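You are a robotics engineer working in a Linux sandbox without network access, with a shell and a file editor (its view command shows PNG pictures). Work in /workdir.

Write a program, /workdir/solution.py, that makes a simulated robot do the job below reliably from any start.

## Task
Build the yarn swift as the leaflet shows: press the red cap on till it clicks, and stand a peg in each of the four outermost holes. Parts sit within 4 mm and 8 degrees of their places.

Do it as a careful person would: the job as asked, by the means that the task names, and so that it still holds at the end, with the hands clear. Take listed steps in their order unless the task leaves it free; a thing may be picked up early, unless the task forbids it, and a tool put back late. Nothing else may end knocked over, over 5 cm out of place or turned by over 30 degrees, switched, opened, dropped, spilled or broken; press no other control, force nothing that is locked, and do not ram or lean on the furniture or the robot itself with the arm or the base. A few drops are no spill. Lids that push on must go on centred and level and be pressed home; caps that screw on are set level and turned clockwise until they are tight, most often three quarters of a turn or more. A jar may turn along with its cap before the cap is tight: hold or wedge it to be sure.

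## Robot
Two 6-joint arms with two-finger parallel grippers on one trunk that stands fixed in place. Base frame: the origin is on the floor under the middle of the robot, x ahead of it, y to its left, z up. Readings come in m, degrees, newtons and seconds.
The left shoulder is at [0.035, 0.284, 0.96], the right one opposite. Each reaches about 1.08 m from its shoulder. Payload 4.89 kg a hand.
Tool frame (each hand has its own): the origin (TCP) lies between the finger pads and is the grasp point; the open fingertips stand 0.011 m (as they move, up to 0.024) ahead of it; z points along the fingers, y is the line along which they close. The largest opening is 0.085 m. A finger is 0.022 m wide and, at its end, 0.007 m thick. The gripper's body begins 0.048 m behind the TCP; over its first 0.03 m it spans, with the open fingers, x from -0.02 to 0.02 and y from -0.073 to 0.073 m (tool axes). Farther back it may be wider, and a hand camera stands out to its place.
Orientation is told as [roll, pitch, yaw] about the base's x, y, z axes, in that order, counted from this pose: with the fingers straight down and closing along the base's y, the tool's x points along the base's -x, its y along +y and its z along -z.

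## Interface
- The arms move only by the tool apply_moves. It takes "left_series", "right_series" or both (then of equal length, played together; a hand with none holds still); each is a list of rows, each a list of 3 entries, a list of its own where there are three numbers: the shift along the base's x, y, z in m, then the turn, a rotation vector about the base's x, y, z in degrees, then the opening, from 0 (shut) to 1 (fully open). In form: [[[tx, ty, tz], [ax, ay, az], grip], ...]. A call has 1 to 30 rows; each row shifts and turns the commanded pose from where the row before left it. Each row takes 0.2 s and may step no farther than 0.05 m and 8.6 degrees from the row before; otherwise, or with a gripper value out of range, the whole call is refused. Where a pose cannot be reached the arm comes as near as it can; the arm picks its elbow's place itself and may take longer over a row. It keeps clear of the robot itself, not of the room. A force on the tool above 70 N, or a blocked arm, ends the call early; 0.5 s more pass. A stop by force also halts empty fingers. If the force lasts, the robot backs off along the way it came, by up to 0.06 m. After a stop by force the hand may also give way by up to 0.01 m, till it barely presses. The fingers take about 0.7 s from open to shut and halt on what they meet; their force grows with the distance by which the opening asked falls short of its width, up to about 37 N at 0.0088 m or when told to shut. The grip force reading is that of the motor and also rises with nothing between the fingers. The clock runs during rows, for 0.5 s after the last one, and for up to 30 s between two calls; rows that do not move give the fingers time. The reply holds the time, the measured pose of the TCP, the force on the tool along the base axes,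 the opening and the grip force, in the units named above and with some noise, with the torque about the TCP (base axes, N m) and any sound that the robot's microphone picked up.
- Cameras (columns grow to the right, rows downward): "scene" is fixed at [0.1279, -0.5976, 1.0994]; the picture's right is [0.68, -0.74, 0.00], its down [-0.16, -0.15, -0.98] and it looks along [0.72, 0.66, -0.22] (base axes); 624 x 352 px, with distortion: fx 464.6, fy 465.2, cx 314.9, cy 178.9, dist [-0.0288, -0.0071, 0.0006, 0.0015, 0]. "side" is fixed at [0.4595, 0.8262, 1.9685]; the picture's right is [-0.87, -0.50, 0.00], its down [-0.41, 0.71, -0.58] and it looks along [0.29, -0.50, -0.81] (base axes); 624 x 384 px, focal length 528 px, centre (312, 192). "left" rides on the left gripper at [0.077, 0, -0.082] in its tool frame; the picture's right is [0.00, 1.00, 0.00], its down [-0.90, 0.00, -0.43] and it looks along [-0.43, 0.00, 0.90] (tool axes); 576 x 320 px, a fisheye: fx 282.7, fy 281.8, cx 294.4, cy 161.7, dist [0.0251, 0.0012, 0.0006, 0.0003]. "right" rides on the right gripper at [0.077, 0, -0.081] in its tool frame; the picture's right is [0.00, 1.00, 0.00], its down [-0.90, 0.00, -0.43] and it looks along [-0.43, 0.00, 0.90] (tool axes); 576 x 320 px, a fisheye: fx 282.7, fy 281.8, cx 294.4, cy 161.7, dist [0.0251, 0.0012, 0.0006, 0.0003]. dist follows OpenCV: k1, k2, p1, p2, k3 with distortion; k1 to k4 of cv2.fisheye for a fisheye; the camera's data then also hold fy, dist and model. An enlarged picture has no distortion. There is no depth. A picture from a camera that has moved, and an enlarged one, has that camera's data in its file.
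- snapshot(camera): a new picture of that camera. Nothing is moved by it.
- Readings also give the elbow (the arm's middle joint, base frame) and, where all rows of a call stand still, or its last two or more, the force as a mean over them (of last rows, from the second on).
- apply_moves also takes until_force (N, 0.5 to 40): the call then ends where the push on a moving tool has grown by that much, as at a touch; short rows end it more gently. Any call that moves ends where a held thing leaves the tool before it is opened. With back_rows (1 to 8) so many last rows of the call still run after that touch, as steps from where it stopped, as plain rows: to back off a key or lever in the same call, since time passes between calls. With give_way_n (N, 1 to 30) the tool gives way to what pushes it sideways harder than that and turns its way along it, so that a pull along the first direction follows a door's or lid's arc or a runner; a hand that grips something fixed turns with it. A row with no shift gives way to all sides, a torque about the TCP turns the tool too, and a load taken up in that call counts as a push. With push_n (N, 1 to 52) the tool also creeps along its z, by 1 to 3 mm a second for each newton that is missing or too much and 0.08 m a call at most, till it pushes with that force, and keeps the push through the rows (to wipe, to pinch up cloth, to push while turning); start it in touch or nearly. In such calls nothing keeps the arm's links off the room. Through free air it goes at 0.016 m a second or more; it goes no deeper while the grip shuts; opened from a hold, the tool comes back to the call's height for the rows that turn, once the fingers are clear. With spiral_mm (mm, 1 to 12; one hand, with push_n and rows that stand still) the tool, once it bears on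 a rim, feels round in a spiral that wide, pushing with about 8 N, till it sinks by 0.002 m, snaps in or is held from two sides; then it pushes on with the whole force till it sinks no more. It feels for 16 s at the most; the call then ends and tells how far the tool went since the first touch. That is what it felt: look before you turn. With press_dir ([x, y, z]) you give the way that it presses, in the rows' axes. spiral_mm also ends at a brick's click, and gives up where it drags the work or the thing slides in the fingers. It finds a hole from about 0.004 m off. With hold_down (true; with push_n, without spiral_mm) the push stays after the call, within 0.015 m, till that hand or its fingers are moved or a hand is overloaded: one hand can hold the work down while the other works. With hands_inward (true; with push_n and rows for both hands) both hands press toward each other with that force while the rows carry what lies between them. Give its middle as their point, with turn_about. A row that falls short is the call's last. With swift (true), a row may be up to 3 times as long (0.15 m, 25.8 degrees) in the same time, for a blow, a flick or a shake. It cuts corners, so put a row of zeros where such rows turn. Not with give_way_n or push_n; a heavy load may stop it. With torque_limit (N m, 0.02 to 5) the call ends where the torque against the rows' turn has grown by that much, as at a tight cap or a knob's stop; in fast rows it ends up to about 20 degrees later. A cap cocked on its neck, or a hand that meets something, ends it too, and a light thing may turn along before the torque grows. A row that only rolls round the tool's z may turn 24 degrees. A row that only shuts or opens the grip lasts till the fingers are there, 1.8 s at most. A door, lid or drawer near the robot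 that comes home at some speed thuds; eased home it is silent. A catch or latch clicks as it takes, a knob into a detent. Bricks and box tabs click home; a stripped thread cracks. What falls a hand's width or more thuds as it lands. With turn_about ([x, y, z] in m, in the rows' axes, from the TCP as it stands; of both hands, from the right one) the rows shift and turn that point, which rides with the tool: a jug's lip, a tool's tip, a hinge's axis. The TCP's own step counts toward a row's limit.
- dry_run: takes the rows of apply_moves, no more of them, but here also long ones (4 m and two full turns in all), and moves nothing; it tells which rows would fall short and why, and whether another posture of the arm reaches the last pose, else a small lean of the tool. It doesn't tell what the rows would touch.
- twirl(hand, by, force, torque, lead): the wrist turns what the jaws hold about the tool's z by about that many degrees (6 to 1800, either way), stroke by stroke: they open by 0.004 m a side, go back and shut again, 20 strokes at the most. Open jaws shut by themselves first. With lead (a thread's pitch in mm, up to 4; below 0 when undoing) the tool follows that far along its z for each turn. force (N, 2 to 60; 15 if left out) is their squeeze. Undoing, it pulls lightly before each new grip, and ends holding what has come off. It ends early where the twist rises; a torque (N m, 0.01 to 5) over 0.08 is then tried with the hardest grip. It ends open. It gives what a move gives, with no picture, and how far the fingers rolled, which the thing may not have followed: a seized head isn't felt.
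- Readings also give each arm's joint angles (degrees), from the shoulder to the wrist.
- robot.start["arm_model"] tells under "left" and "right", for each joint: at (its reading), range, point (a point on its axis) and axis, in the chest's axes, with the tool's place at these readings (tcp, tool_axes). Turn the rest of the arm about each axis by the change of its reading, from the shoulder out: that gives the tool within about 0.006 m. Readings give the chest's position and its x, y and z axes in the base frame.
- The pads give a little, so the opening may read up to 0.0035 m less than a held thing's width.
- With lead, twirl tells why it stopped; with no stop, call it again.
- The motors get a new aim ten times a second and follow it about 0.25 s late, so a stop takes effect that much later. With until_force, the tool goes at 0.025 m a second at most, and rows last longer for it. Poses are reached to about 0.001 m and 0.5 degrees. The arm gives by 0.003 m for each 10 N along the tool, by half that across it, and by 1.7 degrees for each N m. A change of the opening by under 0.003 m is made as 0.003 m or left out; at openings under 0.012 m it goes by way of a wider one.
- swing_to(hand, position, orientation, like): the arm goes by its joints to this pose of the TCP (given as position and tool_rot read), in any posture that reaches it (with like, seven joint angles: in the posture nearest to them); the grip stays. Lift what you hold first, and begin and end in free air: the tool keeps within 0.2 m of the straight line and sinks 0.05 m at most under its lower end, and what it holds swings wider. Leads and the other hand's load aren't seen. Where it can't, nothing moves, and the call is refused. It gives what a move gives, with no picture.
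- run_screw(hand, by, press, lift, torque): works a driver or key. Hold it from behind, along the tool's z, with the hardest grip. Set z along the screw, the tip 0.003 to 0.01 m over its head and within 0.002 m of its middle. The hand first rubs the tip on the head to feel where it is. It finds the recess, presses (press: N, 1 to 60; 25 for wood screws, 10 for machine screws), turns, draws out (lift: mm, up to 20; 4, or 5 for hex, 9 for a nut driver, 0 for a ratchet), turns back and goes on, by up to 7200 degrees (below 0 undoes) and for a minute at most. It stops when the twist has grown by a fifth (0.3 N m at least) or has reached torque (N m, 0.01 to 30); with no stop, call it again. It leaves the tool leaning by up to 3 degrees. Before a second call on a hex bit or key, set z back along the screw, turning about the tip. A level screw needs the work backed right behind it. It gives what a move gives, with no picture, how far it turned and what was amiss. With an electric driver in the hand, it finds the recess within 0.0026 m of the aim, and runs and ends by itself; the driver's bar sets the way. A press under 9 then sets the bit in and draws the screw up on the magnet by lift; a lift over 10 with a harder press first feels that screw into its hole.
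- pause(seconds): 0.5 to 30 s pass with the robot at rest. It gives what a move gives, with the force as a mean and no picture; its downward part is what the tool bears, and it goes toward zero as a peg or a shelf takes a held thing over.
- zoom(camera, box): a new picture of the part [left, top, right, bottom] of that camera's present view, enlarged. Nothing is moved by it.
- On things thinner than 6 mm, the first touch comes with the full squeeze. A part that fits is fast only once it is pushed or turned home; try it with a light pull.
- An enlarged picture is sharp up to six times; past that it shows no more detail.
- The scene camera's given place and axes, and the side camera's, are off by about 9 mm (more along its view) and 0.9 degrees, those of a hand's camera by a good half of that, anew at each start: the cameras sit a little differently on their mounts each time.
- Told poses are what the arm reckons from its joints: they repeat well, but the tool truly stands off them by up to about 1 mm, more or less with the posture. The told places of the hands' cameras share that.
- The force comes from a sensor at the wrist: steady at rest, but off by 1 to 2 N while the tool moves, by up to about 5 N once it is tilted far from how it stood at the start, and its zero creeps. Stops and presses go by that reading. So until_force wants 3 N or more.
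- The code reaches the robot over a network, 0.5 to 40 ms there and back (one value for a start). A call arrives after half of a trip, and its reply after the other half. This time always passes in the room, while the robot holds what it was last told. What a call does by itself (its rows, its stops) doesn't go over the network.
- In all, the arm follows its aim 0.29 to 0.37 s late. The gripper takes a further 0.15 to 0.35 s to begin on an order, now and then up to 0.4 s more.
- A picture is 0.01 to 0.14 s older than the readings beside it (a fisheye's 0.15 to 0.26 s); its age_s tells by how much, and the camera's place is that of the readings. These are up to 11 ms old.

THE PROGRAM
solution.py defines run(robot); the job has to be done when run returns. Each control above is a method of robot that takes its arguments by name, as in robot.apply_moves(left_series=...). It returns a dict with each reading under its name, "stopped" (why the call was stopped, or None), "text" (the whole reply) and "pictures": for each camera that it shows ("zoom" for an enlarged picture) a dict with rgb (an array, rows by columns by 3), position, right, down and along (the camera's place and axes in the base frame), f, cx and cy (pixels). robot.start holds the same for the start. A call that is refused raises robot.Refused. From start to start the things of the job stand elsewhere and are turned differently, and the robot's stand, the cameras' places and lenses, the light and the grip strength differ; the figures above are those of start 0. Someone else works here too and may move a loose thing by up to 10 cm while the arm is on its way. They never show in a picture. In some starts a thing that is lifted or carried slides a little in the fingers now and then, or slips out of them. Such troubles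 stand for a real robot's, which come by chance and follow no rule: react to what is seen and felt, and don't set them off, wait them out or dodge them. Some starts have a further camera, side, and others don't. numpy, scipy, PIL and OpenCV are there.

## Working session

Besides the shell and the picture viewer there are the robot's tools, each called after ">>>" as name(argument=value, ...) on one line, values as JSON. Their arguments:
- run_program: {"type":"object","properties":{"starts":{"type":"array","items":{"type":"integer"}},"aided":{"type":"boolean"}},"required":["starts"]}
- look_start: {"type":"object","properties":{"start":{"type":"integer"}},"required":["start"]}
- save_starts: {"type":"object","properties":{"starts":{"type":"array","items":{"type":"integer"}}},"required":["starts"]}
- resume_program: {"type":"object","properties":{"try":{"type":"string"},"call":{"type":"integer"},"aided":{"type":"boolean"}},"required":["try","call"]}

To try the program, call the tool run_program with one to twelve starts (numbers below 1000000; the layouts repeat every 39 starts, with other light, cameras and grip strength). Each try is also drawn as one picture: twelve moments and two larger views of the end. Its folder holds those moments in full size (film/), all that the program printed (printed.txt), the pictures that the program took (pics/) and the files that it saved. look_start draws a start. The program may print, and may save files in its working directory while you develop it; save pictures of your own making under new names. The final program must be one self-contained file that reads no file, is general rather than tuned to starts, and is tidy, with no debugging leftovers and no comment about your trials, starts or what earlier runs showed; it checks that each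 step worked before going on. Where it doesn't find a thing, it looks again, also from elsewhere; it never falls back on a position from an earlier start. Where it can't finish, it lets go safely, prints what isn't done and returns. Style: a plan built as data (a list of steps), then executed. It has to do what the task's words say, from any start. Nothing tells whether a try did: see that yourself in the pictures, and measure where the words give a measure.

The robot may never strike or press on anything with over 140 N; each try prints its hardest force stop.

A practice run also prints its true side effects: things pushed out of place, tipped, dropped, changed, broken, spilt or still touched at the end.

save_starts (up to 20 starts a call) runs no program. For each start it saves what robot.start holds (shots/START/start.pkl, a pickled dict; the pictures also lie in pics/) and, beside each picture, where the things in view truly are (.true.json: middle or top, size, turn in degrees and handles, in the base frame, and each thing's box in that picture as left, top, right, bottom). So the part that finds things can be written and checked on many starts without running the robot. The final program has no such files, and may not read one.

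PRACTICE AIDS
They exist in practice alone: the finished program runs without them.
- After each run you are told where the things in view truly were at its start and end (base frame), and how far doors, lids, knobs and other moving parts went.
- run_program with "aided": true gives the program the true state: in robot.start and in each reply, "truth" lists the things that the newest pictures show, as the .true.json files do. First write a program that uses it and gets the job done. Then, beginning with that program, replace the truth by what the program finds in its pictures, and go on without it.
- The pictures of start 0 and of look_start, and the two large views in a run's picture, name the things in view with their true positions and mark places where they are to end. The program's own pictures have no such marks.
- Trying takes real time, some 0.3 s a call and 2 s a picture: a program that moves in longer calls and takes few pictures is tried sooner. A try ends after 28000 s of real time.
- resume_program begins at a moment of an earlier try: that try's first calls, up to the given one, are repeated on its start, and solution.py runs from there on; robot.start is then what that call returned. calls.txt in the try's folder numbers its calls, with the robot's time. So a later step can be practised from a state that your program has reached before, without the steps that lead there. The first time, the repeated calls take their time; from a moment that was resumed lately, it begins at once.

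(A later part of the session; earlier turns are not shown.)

View /workdir/runs/043_start253/film.png

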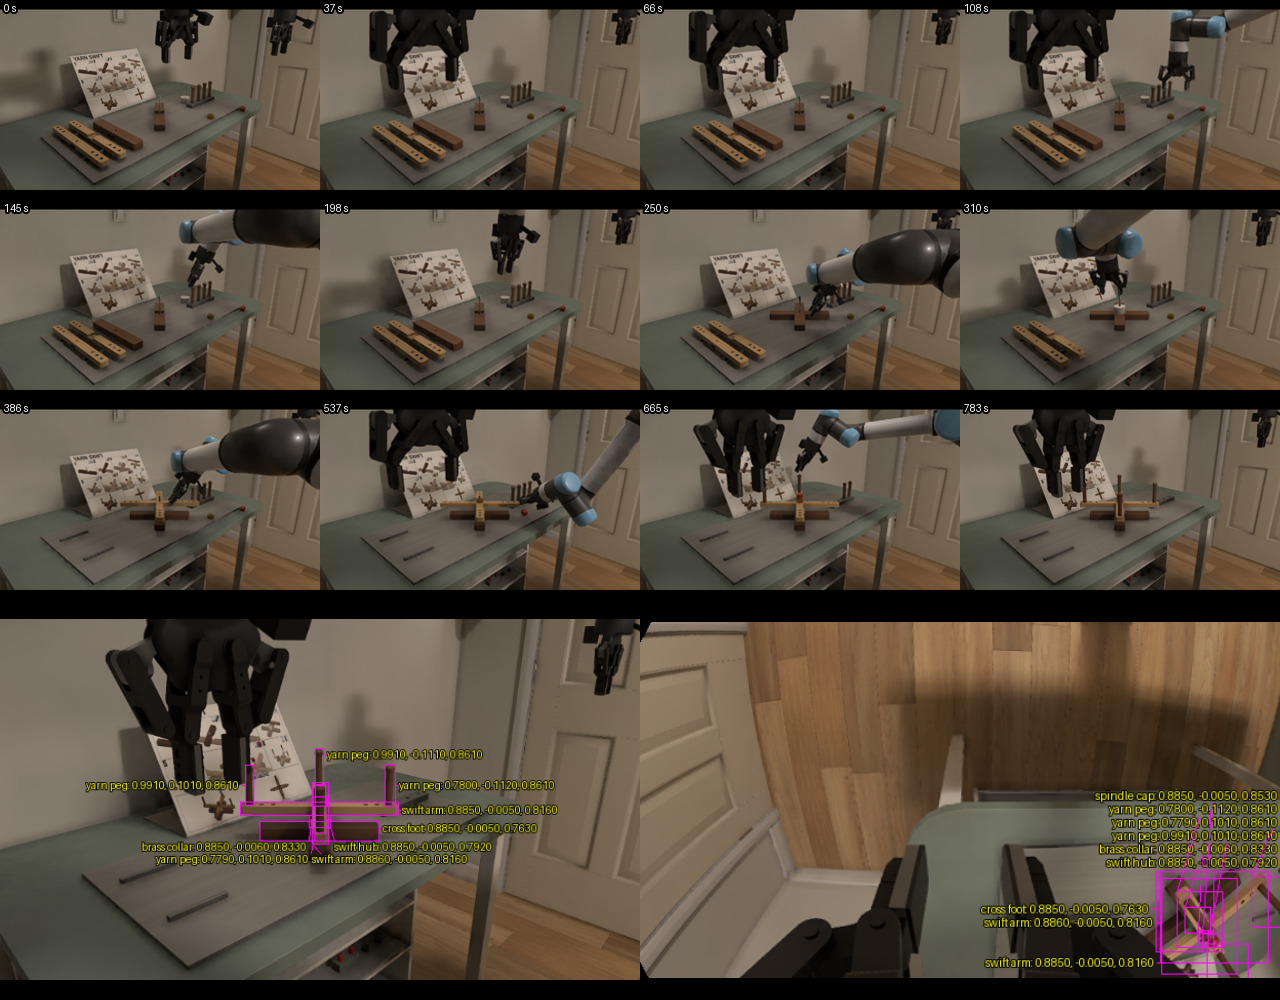

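>>> run_program(starts=[258,259,260,261,262,263,264,266,267,268,269,270], aided=false)

```text
start 258: the program ran to its end; ended at 752 s after 348 calls; force stops 0; side effects: none; picture: runs/044_start258/film.png
truly, at the start (base frame, m): cross foot middle [0.822, 0.162, 0.763], turned -7.0 degrees; swift hub middle [0.686, -0.203, 0.764], turned -176.0 degrees; brass collar middle [0.767, -0.218, 0.757], turned 167.0 degrees; swift arm middle [0.85, 0.313, 0.768], turned 0.0 degrees; swift arm middle [0.85, 0.377, 0.768], turned 0.0 degrees; yarn peg middle [0.825, -0.23, 0.803], turned -90.0 degrees; yarn peg middle [0.825, -0.28, 0.803], turned -90.0 degrees; yarn peg middle [0.825, -0.33, 0.803], turned -90.0 degrees; yarn peg middle [0.825, -0.38, 0.803], turned -90.0 degrees; spindle cap middle [0.908, -0.258, 0.76], turned -1.0 degrees; spindle foot middle [0.835, -0.005, 0.802], turned -45.0 degrees
truly, at the end (base frame, m): cross foot middle [0.835, -0.005, 0.763], turned 45.0 degrees; swift hub middle [0.834, -0.004, 0.792], turned -160.0 degrees; brass collar middle [0.834, -0.005, 0.833], turned -164.0 degrees; swift arm middle [0.834, -0.005, 0.816], turned -45.0 degrees; swift arm middle [0.834, -0.005, 0.816], turned 46.0 degrees; yarn peg middle [0.939, 0.102, 0.861], turned -60.0 degrees; yarn peg middle [0.94, -0.111, 0.861], turned -62.0 degrees; yarn peg middle [0.727, 0.101, 0.861], turned -47.0 degrees; yarn peg middle [0.729, -0.112, 0.861], turned -63.0 degrees; spindle cap middle [0.834, -0.004, 0.853], turned 59.0 degrees
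slot the cross foot into the spindle foot: the cross foot is not where it was
lay the first arm on, notch up: the lower arm left the fingers
The yarn swift is built.

start 259: the program ran to its end; ended at 625 s after 274 calls; force stops 0; side effects: none; picture: runs/044_start259/film.png
truly, at the start (base frame, m): cross foot middle [0.825, 0.335, 0.763], turned 0.0 degrees; swift hub middle [0.758, -0.16, 0.764], turned -132.0 degrees; brass collar middle [0.933, -0.159, 0.757], turned -35.0 degrees; swift arm middle [0.85, 0.413, 0.768], turned 0.0 degrees; swift arm middle [0.85, 0.477, 0.768], turned 0.0 degrees; yarn peg middle [0.825, -0.13, 0.803], turned -90.0 degrees; yarn peg middle [0.825, -0.18, 0.803], turned -90.0 degrees; yarn peg middle [0.825, -0.23, 0.803], turned -90.0 degrees; yarn peg middle [0.825, -0.28, 0.803], turned -90.0 degrees; spindle cap middle [0.785, -0.051, 0.76], turned 113.0 degrees; spindle foot middle [0.835, 0.095, 0.802], turned -45.0 degrees
truly, at the end (base frame, m): cross foot middle [0.835, 0.096, 0.763], turned 45.0 degrees; swift hub middle [0.835, 0.096, 0.792], turned -117.0 degrees; brass collar middle [0.834, 0.096, 0.833], turned -51.0 degrees; swift arm middle [0.834, 0.096, 0.816], turned -45.0 degrees; swift arm middle [0.834, 0.096, 0.816], turned 44.0 degrees; yarn peg middle [0.942, 0.201, 0.861], turned -56.0 degrees; yarn peg middle [0.941, -0.01, 0.861], turned -73.0 degrees; yarn peg middle [0.727, -0.009, 0.861], turned -75.0 degrees; yarn peg middle [0.728, 0.202, 0.861], turned -73.0 degrees; spindle cap middle [0.834, 0.096, 0.853], turned 127.0 degrees
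The yarn swift is built.

start 260: the program ran to its end; ended at 609 s after 271 calls; force stops 0; side effects: none; picture: runs/044_start260/film.png
truly, at the start (base frame, m): cross foot middle [0.856, 0.27, 0.763], turned -14.0 degrees; swift hub middle [0.699, -0.178, 0.764], turned 136.0 degrees; brass collar middle [0.747, -0.31, 0.757], turned -52.0 degrees; swift arm middle [0.85, 0.363, 0.768], turned 0.0 degrees; swift arm middle [0.85, 0.427, 0.768], turned 0.0 degrees; yarn peg middle [0.825, -0.18, 0.803], turned -90.0 degrees; yarn peg middle [0.825, -0.23, 0.803], turned -90.0 degrees; yarn peg middle [0.825, -0.28, 0.803], turned -90.0 degrees; yarn peg middle [0.825, -0.33, 0.803], turned -90.0 degrees; spindle cap middle [0.718, -0.375, 0.76], turned 171.0 degrees; spindle foot middle [0.835, 0.045, 0.802], turned -45.0 degrees; yarn swift project board middle [0.84, 0.045, 0.753], turned -90.0 degrees
truly, at the end (base frame, m): cross foot middle [0.835, 0.045, 0.763], turned 45.0 degrees; swift hub middle [0.836, 0.045, 0.792], turned 150.0 degrees; brass collar middle [0.836, 0.045, 0.833], turned -7.0 degrees; swift arm middle [0.836, 0.045, 0.816], turned -45.0 degrees; swift arm middle [0.836, 0.045, 0.816], turned 45.0 degrees; yarn peg middle [0.942, 0.151, 0.861], turned -72.0 degrees; yarn peg middle [0.729, -0.062, 0.861], turned -76.0 degrees; yarn peg middle [0.73, 0.151, 0.861], turned -72.0 degrees; yarn peg middle [0.942, -0.061, 0.861], turned -88.0 degrees; spindle cap middle [0.835, 0.045, 0.853], turned -139.0 degrees
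The yarn swift is built.

start 261: the program ran to its end; ended at 634 s after 277 calls; force stops 0; side effects: none; picture: runs/044_start261/film.png
truly, at the start (base frame, m): cross foot middle [0.871, 0.306, 0.763], turned 153.0 degrees; swift hub middle [0.659, -0.167, 0.764], turned -135.0 degrees; brass collar middle [0.713, -0.062, 0.757], turned -104.0 degrees; swift arm middle [0.85, 0.413, 0.768], turned 0.0 degrees; swift arm middle [0.85, 0.477, 0.768], turned 0.0 degrees; yarn peg middle [0.825, -0.13, 0.803], turned -90.0 degrees; yarn peg middle [0.825, -0.18, 0.803], turned -90.0 degrees; yarn peg middle [0.825, -0.23, 0.803], turned -90.0 degrees; yarn peg middle [0.825, -0.28, 0.803], turned -90.0 degrees; spindle cap middle [0.95, -0.14, 0.76], turned 155.0 degrees; spindle foot middle [0.835, 0.095, 0.802], turned -45.0 degrees
truly, at the end (base frame, m): cross foot middle [0.835, 0.095, 0.763], turned -135.0 degrees; swift hub middle [0.835, 0.095, 0.792], turned -120.0 degrees; brass collar middle [0.835, 0.095, 0.833], turned -59.0 degrees; swift arm middle [0.835, 0.095, 0.816], turned -45.0 degrees; swift arm middle [0.835, 0.094, 0.816], turned 45.0 degrees; yarn peg middle [0.941, 0.201, 0.861], turned -57.0 degrees; yarn peg middle [0.941, -0.011, 0.861], turned -72.0 degrees; yarn peg middle [0.729, -0.012, 0.861], turned -75.0 degrees; yarn peg middle [0.729, 0.202, 0.861], turned -73.0 degrees; spindle cap middle [0.835, 0.095, 0.853], turned 140.0 degrees
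The yarn swift is built.

start 262: the program ran to its end; ended at 643 s after 274 calls; force stops 0; side effects: none; picture: runs/044_start262/film.png
truly, at the start (base frame, m): cross foot middle [0.775, 0.239, 0.763], turned -4.0 degrees; swift hub middle [0.915, -0.329, 0.764], turned -112.0 degrees; brass collar middle [0.665, -0.301, 0.757], turned -21.0 degrees; swift arm middle [0.85, 0.363, 0.768], turned 0.0 degrees; swift arm middle [0.85, 0.427, 0.768], turned 0.0 degrees; yarn peg middle [0.825, -0.18, 0.803], turned -90.0 degrees; yarn peg middle [0.825, -0.23, 0.803], turned -90.0 degrees; yarn peg middle [0.825, -0.28, 0.803], turned -90.0 degrees; yarn peg middle [0.825, -0.33, 0.803], turned -90.0 degrees; spindle cap middle [0.786, -0.348, 0.76], turned -179.0 degrees; spindle foot middle [0.835, 0.045, 0.802], turned -45.0 degrees; yarn swift project board middle [0.84, 0.045, 0.753], turned -90.0 degrees
truly, at the end (base frame, m): cross foot middle [0.835, 0.045, 0.763], turned 45.0 degrees; swift hub middle [0.835, 0.045, 0.792], turned -107.0 degrees; brass collar middle [0.836, 0.045, 0.833], turned 56.0 degrees; swift arm middle [0.836, 0.045, 0.816], turned -45.0 degrees; swift arm middle [0.836, 0.045, 0.816], turned 46.0 degrees; yarn peg middle [0.94, 0.153, 0.861], turned -76.0 degrees; yarn peg middle [0.732, -0.063, 0.861], turned -74.0 degrees; yarn peg middle [0.73, 0.151, 0.861], turned -73.0 degrees; yarn peg middle [0.943, -0.061, 0.861], turned -84.0 degrees; spindle cap middle [0.835, 0.045, 0.853], turned -147.0 degrees
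The yarn swift is built.

start 263: the program ran to its end; ended at 762 s after 344 calls; force stops 0; side effects: none; picture: runs/044_start263/film.png
truly, at the start (base frame, m): cross foot middle [0.825, 0.285, 0.763], turned 0.0 degrees; swift hub middle [0.705, -0.25, 0.764], turned 12.0 degrees; brass collar middle [0.651, -0.325, 0.757], turned -16.0 degrees; swift arm middle [0.85, 0.363, 0.768], turned 0.0 degrees; swift arm middle [0.85, 0.427, 0.768], turned 0.0 degrees; yarn peg middle [0.825, -0.18, 0.803], turned -90.0 degrees; yarn peg middle [0.825, -0.23, 0.803], turned -90.0 degrees; yarn peg middle [0.825, -0.28, 0.803], turned -90.0 degrees; yarn peg middle [0.825, -0.33, 0.803], turned -90.0 degrees; spindle cap middle [0.661, -0.378, 0.76], turned 96.0 degrees
truly, at the end (base frame, m): cross foot middle [0.835, 0.045, 0.763], turned 45.0 degrees; swift hub middle [0.836, 0.045, 0.792], turned 42.0 degrees; brass collar middle [0.835, 0.044, 0.833], turned -62.0 degrees; swift arm middle [0.836, 0.045, 0.816], turned -45.0 degrees; swift arm middle [0.836, 0.045, 0.816], turned 45.0 degrees; yarn peg middle [0.942, 0.15, 0.861], turned -73.0 degrees; yarn peg middle [0.73, -0.061, 0.861], turned -65.0 degrees; yarn peg middle [0.73, 0.151, 0.861], turned -73.0 degrees; yarn peg middle [0.941, -0.061, 0.861], turned -88.0 degrees; spindle cap middle [0.835, 0.045, 0.853], turned 96.0 degrees
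slot the cross foot into the spindle foot: the cross foot left the fingers
slide the collar on: the collar left the fingers
The yarn swift is built.

start 264: the program ran to its end; ended at 626 s after 270 calls; force stops 0; side effects: none; picture: runs/044_start264/film.png
truly, at the start (base frame, m): cross foot middle [0.75, 0.231, 0.762], turned -1.0 degrees; swift hub middle [0.689, -0.289, 0.764], turned -13.0 degrees; brass collar middle [0.812, -0.383, 0.757], turned -146.0 degrees; swift arm middle [0.85, 0.363, 0.768], turned 0.0 degrees; swift arm middle [0.85, 0.427, 0.768], turned 0.0 degrees; yarn peg middle [0.825, -0.18, 0.803], turned -90.0 degrees; yarn peg middle [0.825, -0.23, 0.803], turned -90.0 degrees; yarn peg middle [0.825, -0.28, 0.803], turned -90.0 degrees; yarn peg middle [0.825, -0.33, 0.803], turned -90.0 degrees; spindle cap middle [0.672, -0.231, 0.76], turned 98.0 degrees
truly, at the end (base frame, m): cross foot middle [0.835, 0.044, 0.763], turned 45.0 degrees; swift hub middle [0.834, 0.045, 0.792], turned 2.0 degrees; brass collar middle [0.835, 0.045, 0.833], turned -147.0 degrees; swift arm middle [0.835, 0.045, 0.816], turned -45.0 degrees; swift arm middle [0.835, 0.045, 0.816], turned 46.0 degrees; yarn peg middle [0.939, 0.153, 0.861], turned -80.0 degrees; yarn peg middle [0.731, -0.064, 0.861], turned -74.0 degrees; yarn peg middle [0.728, 0.15, 0.861], turned -73.0 degrees; yarn peg middle [0.942, -0.06, 0.861], turned -78.0 degrees; spindle cap middle [0.835, 0.045, 0.853], turned 119.0 degrees
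The yarn swift is built.

start 266: the program ran to its end; ended at 702 s after 324 calls; force stops 0; side effects: none; picture: runs/044_start266/film.png
truly, at the start (base frame, m): cross foot middle [0.837, 0.13, 0.763], turned -12.0 degrees; swift hub middle [0.928, -0.239, 0.764], turned -98.0 degrees; brass collar middle [0.793, -0.2, 0.757], turned -178.0 degrees; swift arm middle [0.85, 0.263, 0.768], turned 0.0 degrees; swift arm middle [0.85, 0.327, 0.768], turned 0.0 degrees; yarn peg middle [0.825, -0.28, 0.803], turned -90.0 degrees; yarn peg middle [0.825, -0.33, 0.803], turned -90.0 degrees; yarn peg middle [0.825, -0.38, 0.803], turned -90.0 degrees; yarn peg middle [0.825, -0.43, 0.803], turned -90.0 degrees; spindle cap middle [0.668, -0.359, 0.76], turned 123.0 degrees; spindle foot middle [0.835, -0.055, 0.802], turned -45.0 degrees; yarn swift project board middle [0.84, -0.055, 0.753], turned -90.0 degrees
truly, at the end (base frame, m): cross foot middle [0.836, -0.055, 0.763], turned 45.0 degrees; swift hub middle [0.836, -0.055, 0.792], turned -84.0 degrees; brass collar middle [0.836, -0.055, 0.833], turned -134.0 degrees; swift arm middle [0.835, -0.055, 0.816], turned -45.0 degrees; swift arm middle [0.835, -0.055, 0.816], turned 44.0 degrees; yarn peg middle [0.942, 0.049, 0.861], turned -46.0 degrees; yarn peg middle [0.941, -0.161, 0.861], turned -63.0 degrees; yarn peg middle [0.729, 0.052, 0.861], turned -49.0 degrees; yarn peg middle [0.728, -0.16, 0.861], turned -63.0 degrees; spindle cap middle [0.835, -0.055, 0.853], turned 152.0 degrees
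set the cap on: the cap left the fingers
The yarn swift is built.

start 267: the program ran to its end; ended at 642 s after 281 calls; force stops 0; side effects: none; picture: runs/044_start267/film.png
truly, at the start (base frame, m): cross foot middle [0.737, 0.222, 0.762], turned -1.0 degrees; swift hub middle [0.659, -0.193, 0.764], turned 21.0 degrees; brass collar middle [0.875, -0.222, 0.757], turned 178.0 degrees; swift arm middle [0.85, 0.363, 0.768], turned 0.0 degrees; swift arm middle [0.85, 0.427, 0.768], turned 0.0 degrees; yarn peg middle [0.825, -0.18, 0.803], turned -90.0 degrees; yarn peg middle [0.825, -0.23, 0.803], turned -90.0 degrees; yarn peg middle [0.825, -0.28, 0.803], turned -90.0 degrees; yarn peg middle [0.825, -0.33, 0.803], turned -90.0 degrees; spindle cap middle [0.655, -0.339, 0.76], turned 39.0 degrees; spindle foot middle [0.835, 0.045, 0.802], turned -45.0 degrees; yarn swift project board middle [0.84, 0.045, 0.753], turned -90.0 degrees
truly, at the end (base frame, m): cross foot middle [0.834, 0.046, 0.763], turned 45.0 degrees; swift hub middle [0.834, 0.045, 0.792], turned 36.0 degrees; brass collar middle [0.834, 0.045, 0.833], turned -139.0 degrees; swift arm middle [0.834, 0.045, 0.816], turned -45.0 degrees; swift arm middle [0.834, 0.045, 0.816], turned 45.0 degrees; yarn peg middle [0.941, 0.151, 0.861], turned -78.0 degrees; yarn peg middle [0.728, -0.061, 0.861], turned -75.0 degrees; yarn peg middle [0.727, 0.15, 0.861], turned -73.0 degrees; yarn peg middle [0.941, -0.06, 0.861], turned -79.0 degrees; spindle cap middle [0.834, 0.046, 0.853], turned 66.0 degrees
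The yarn swift is built.

start 268: the program ran to its end; ended at 639 s after 281 calls; force stops 0; side effects: none; picture: runs/044_start268/film.png
truly, at the start (base frame, m): cross foot middle [0.745, 0.245, 0.763], turned -156.0 degrees; swift hub middle [0.912, -0.163, 0.764], turned -15.0 degrees; brass collar middle [0.876, -0.272, 0.757], turned -41.0 degrees; swift arm middle [0.85, 0.363, 0.768], turned 0.0 degrees; swift arm middle [0.85, 0.427, 0.768], turned 0.0 degrees; yarn peg middle [0.825, -0.18, 0.803], turned -90.0 degrees; yarn peg middle [0.825, -0.23, 0.803], turned -90.0 degrees; yarn peg middle [0.825, -0.28, 0.803], turned -90.0 degrees; yarn peg middle [0.825, -0.33, 0.803], turned -90.0 degrees; spindle cap middle [0.678, -0.187, 0.76], turned 55.0 degrees
truly, at the end (base frame, m): cross foot middle [0.834, 0.046, 0.763], turned -135.0 degrees; swift hub middle [0.834, 0.046, 0.792], turned 30.0 degrees; brass collar middle [0.834, 0.045, 0.833], turned 2.0 degrees; swift arm middle [0.834, 0.045, 0.816], turned -45.0 degrees; swift arm middle [0.834, 0.045, 0.816], turned 45.0 degrees; yarn peg middle [0.94, 0.151, 0.861], turned -72.0 degrees; yarn peg middle [0.728, -0.061, 0.861], turned -74.0 degrees; yarn peg middle [0.727, 0.151, 0.861], turned -73.0 degrees; yarn peg middle [0.941, -0.061, 0.861], turned -87.0 degrees; spindle cap middle [0.834, 0.046, 0.853], turned 69.0 degrees
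The yarn swift is built.

start 269: the program ran to its end; ended at 650 s after 274 calls; force stops 0; side effects: none; picture: runs/044_start269/film.png
truly, at the start (base frame, m): cross foot middle [0.902, 0.25, 0.763], turned -180.0 degrees; swift hub middle [0.998, -0.237, 0.764], turned -70.0 degrees; brass collar middle [0.695, -0.277, 0.755], turned 88.0 degrees; swift arm middle [0.9, 0.313, 0.768], turned 0.0 degrees; swift arm middle [0.9, 0.377, 0.768], turned 0.0 degrees; yarn peg middle [0.875, -0.23, 0.803], turned -90.0 degrees; yarn peg middle [0.875, -0.28, 0.803], turned -90.0 degrees; yarn peg middle [0.875, -0.33, 0.803], turned -90.0 degrees; yarn peg middle [0.875, -0.38, 0.803], turned -90.0 degrees; spindle cap middle [0.926, -0.274, 0.76], turned -73.0 degrees
truly, at the end (base frame, m): cross foot middle [0.884, -0.006, 0.763], turned -135.0 degrees; swift hub middle [0.884, -0.005, 0.792], turned -85.0 degrees; brass collar middle [0.883, -0.006, 0.833], turned 129.0 degrees; swift arm middle [0.883, -0.005, 0.816], turned -44.0 degrees; swift arm middle [0.883, -0.006, 0.816], turned 46.0 degrees; yarn peg middle [0.988, 0.102, 0.861], turned -73.0 degrees; yarn peg middle [0.991, -0.109, 0.861], turned -61.0 degrees; yarn peg middle [0.775, 0.099, 0.861], turned -46.0 degrees; yarn peg middle [0.779, -0.114, 0.861], turned -74.0 degrees; spindle cap middle [0.884, -0.005, 0.853], turned -48.0 degrees
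The yarn swift is built.

start 270: the program ran to its end; ended at 626 s after 272 calls; force stops 0; side effects: none; picture: runs/044_start270/film.png
truly, at the start (base frame, m): cross foot middle [0.856, 0.31, 0.763], turned -169.0 degrees; swift hub middle [0.768, -0.355, 0.762], turned -112.0 degrees; brass collar middle [0.804, -0.073, 0.757], turned -80.0 degrees; swift arm middle [0.85, 0.413, 0.768], turned 0.0 degrees; swift arm middle [0.85, 0.477, 0.768], turned 0.0 degrees; yarn peg middle [0.825, -0.13, 0.803], turned -90.0 degrees; yarn peg middle [0.825, -0.18, 0.803], turned -90.0 degrees; yarn peg middle [0.825, -0.23, 0.803], turned -90.0 degrees; yarn peg middle [0.825, -0.28, 0.803], turned -90.0 degrees; spindle cap middle [0.705, -0.081, 0.76], turned 147.0 degrees
truly, at the end (base frame, m): cross foot middle [0.835, 0.095, 0.763], turned -135.0 degrees; swift hub middle [0.836, 0.095, 0.792], turned -20.0 degrees; brass collar middle [0.835, 0.095, 0.833], turned -94.0 degrees; swift arm middle [0.835, 0.095, 0.816], turned -45.0 degrees; swift arm middle [0.835, 0.095, 0.816], turned 43.0 degrees; yarn peg middle [0.945, 0.197, 0.861], turned -56.0 degrees; yarn peg middle [0.942, -0.011, 0.861], turned -72.0 degrees; yarn peg middle [0.726, -0.008, 0.861], turned -62.0 degrees; yarn peg middle [0.729, 0.2, 0.861], turned -72.0 degrees; spindle cap middle [0.835, 0.095, 0.853], turned -169.0 degrees
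The yarn swift is built.
```

```bash
cd /workdir && cmp solution.py final_v34.py && cmp solution.py runs/044_start270/solution.py && echo same; grep -nE "open\(|pickle|truth|debug|TODO|start [0-9]" solution.py; grep -n "print(" solution.py; cat runs/04[34]_start*/printed.txt | grep -c "left the fingers"; grep -l "left the fingers" runs/04[34]_start*/printed.txt | wc -l; grep -lE "not where it was|has moved" runs/04[34]_start*/printed.txt | wc -l
```

```text
same
1800:            print(f"{step.aim}: {setback}")
1806:    print(f"Not done: {undone}" if undone else "The yarn swift is built.")
12
7
3
```

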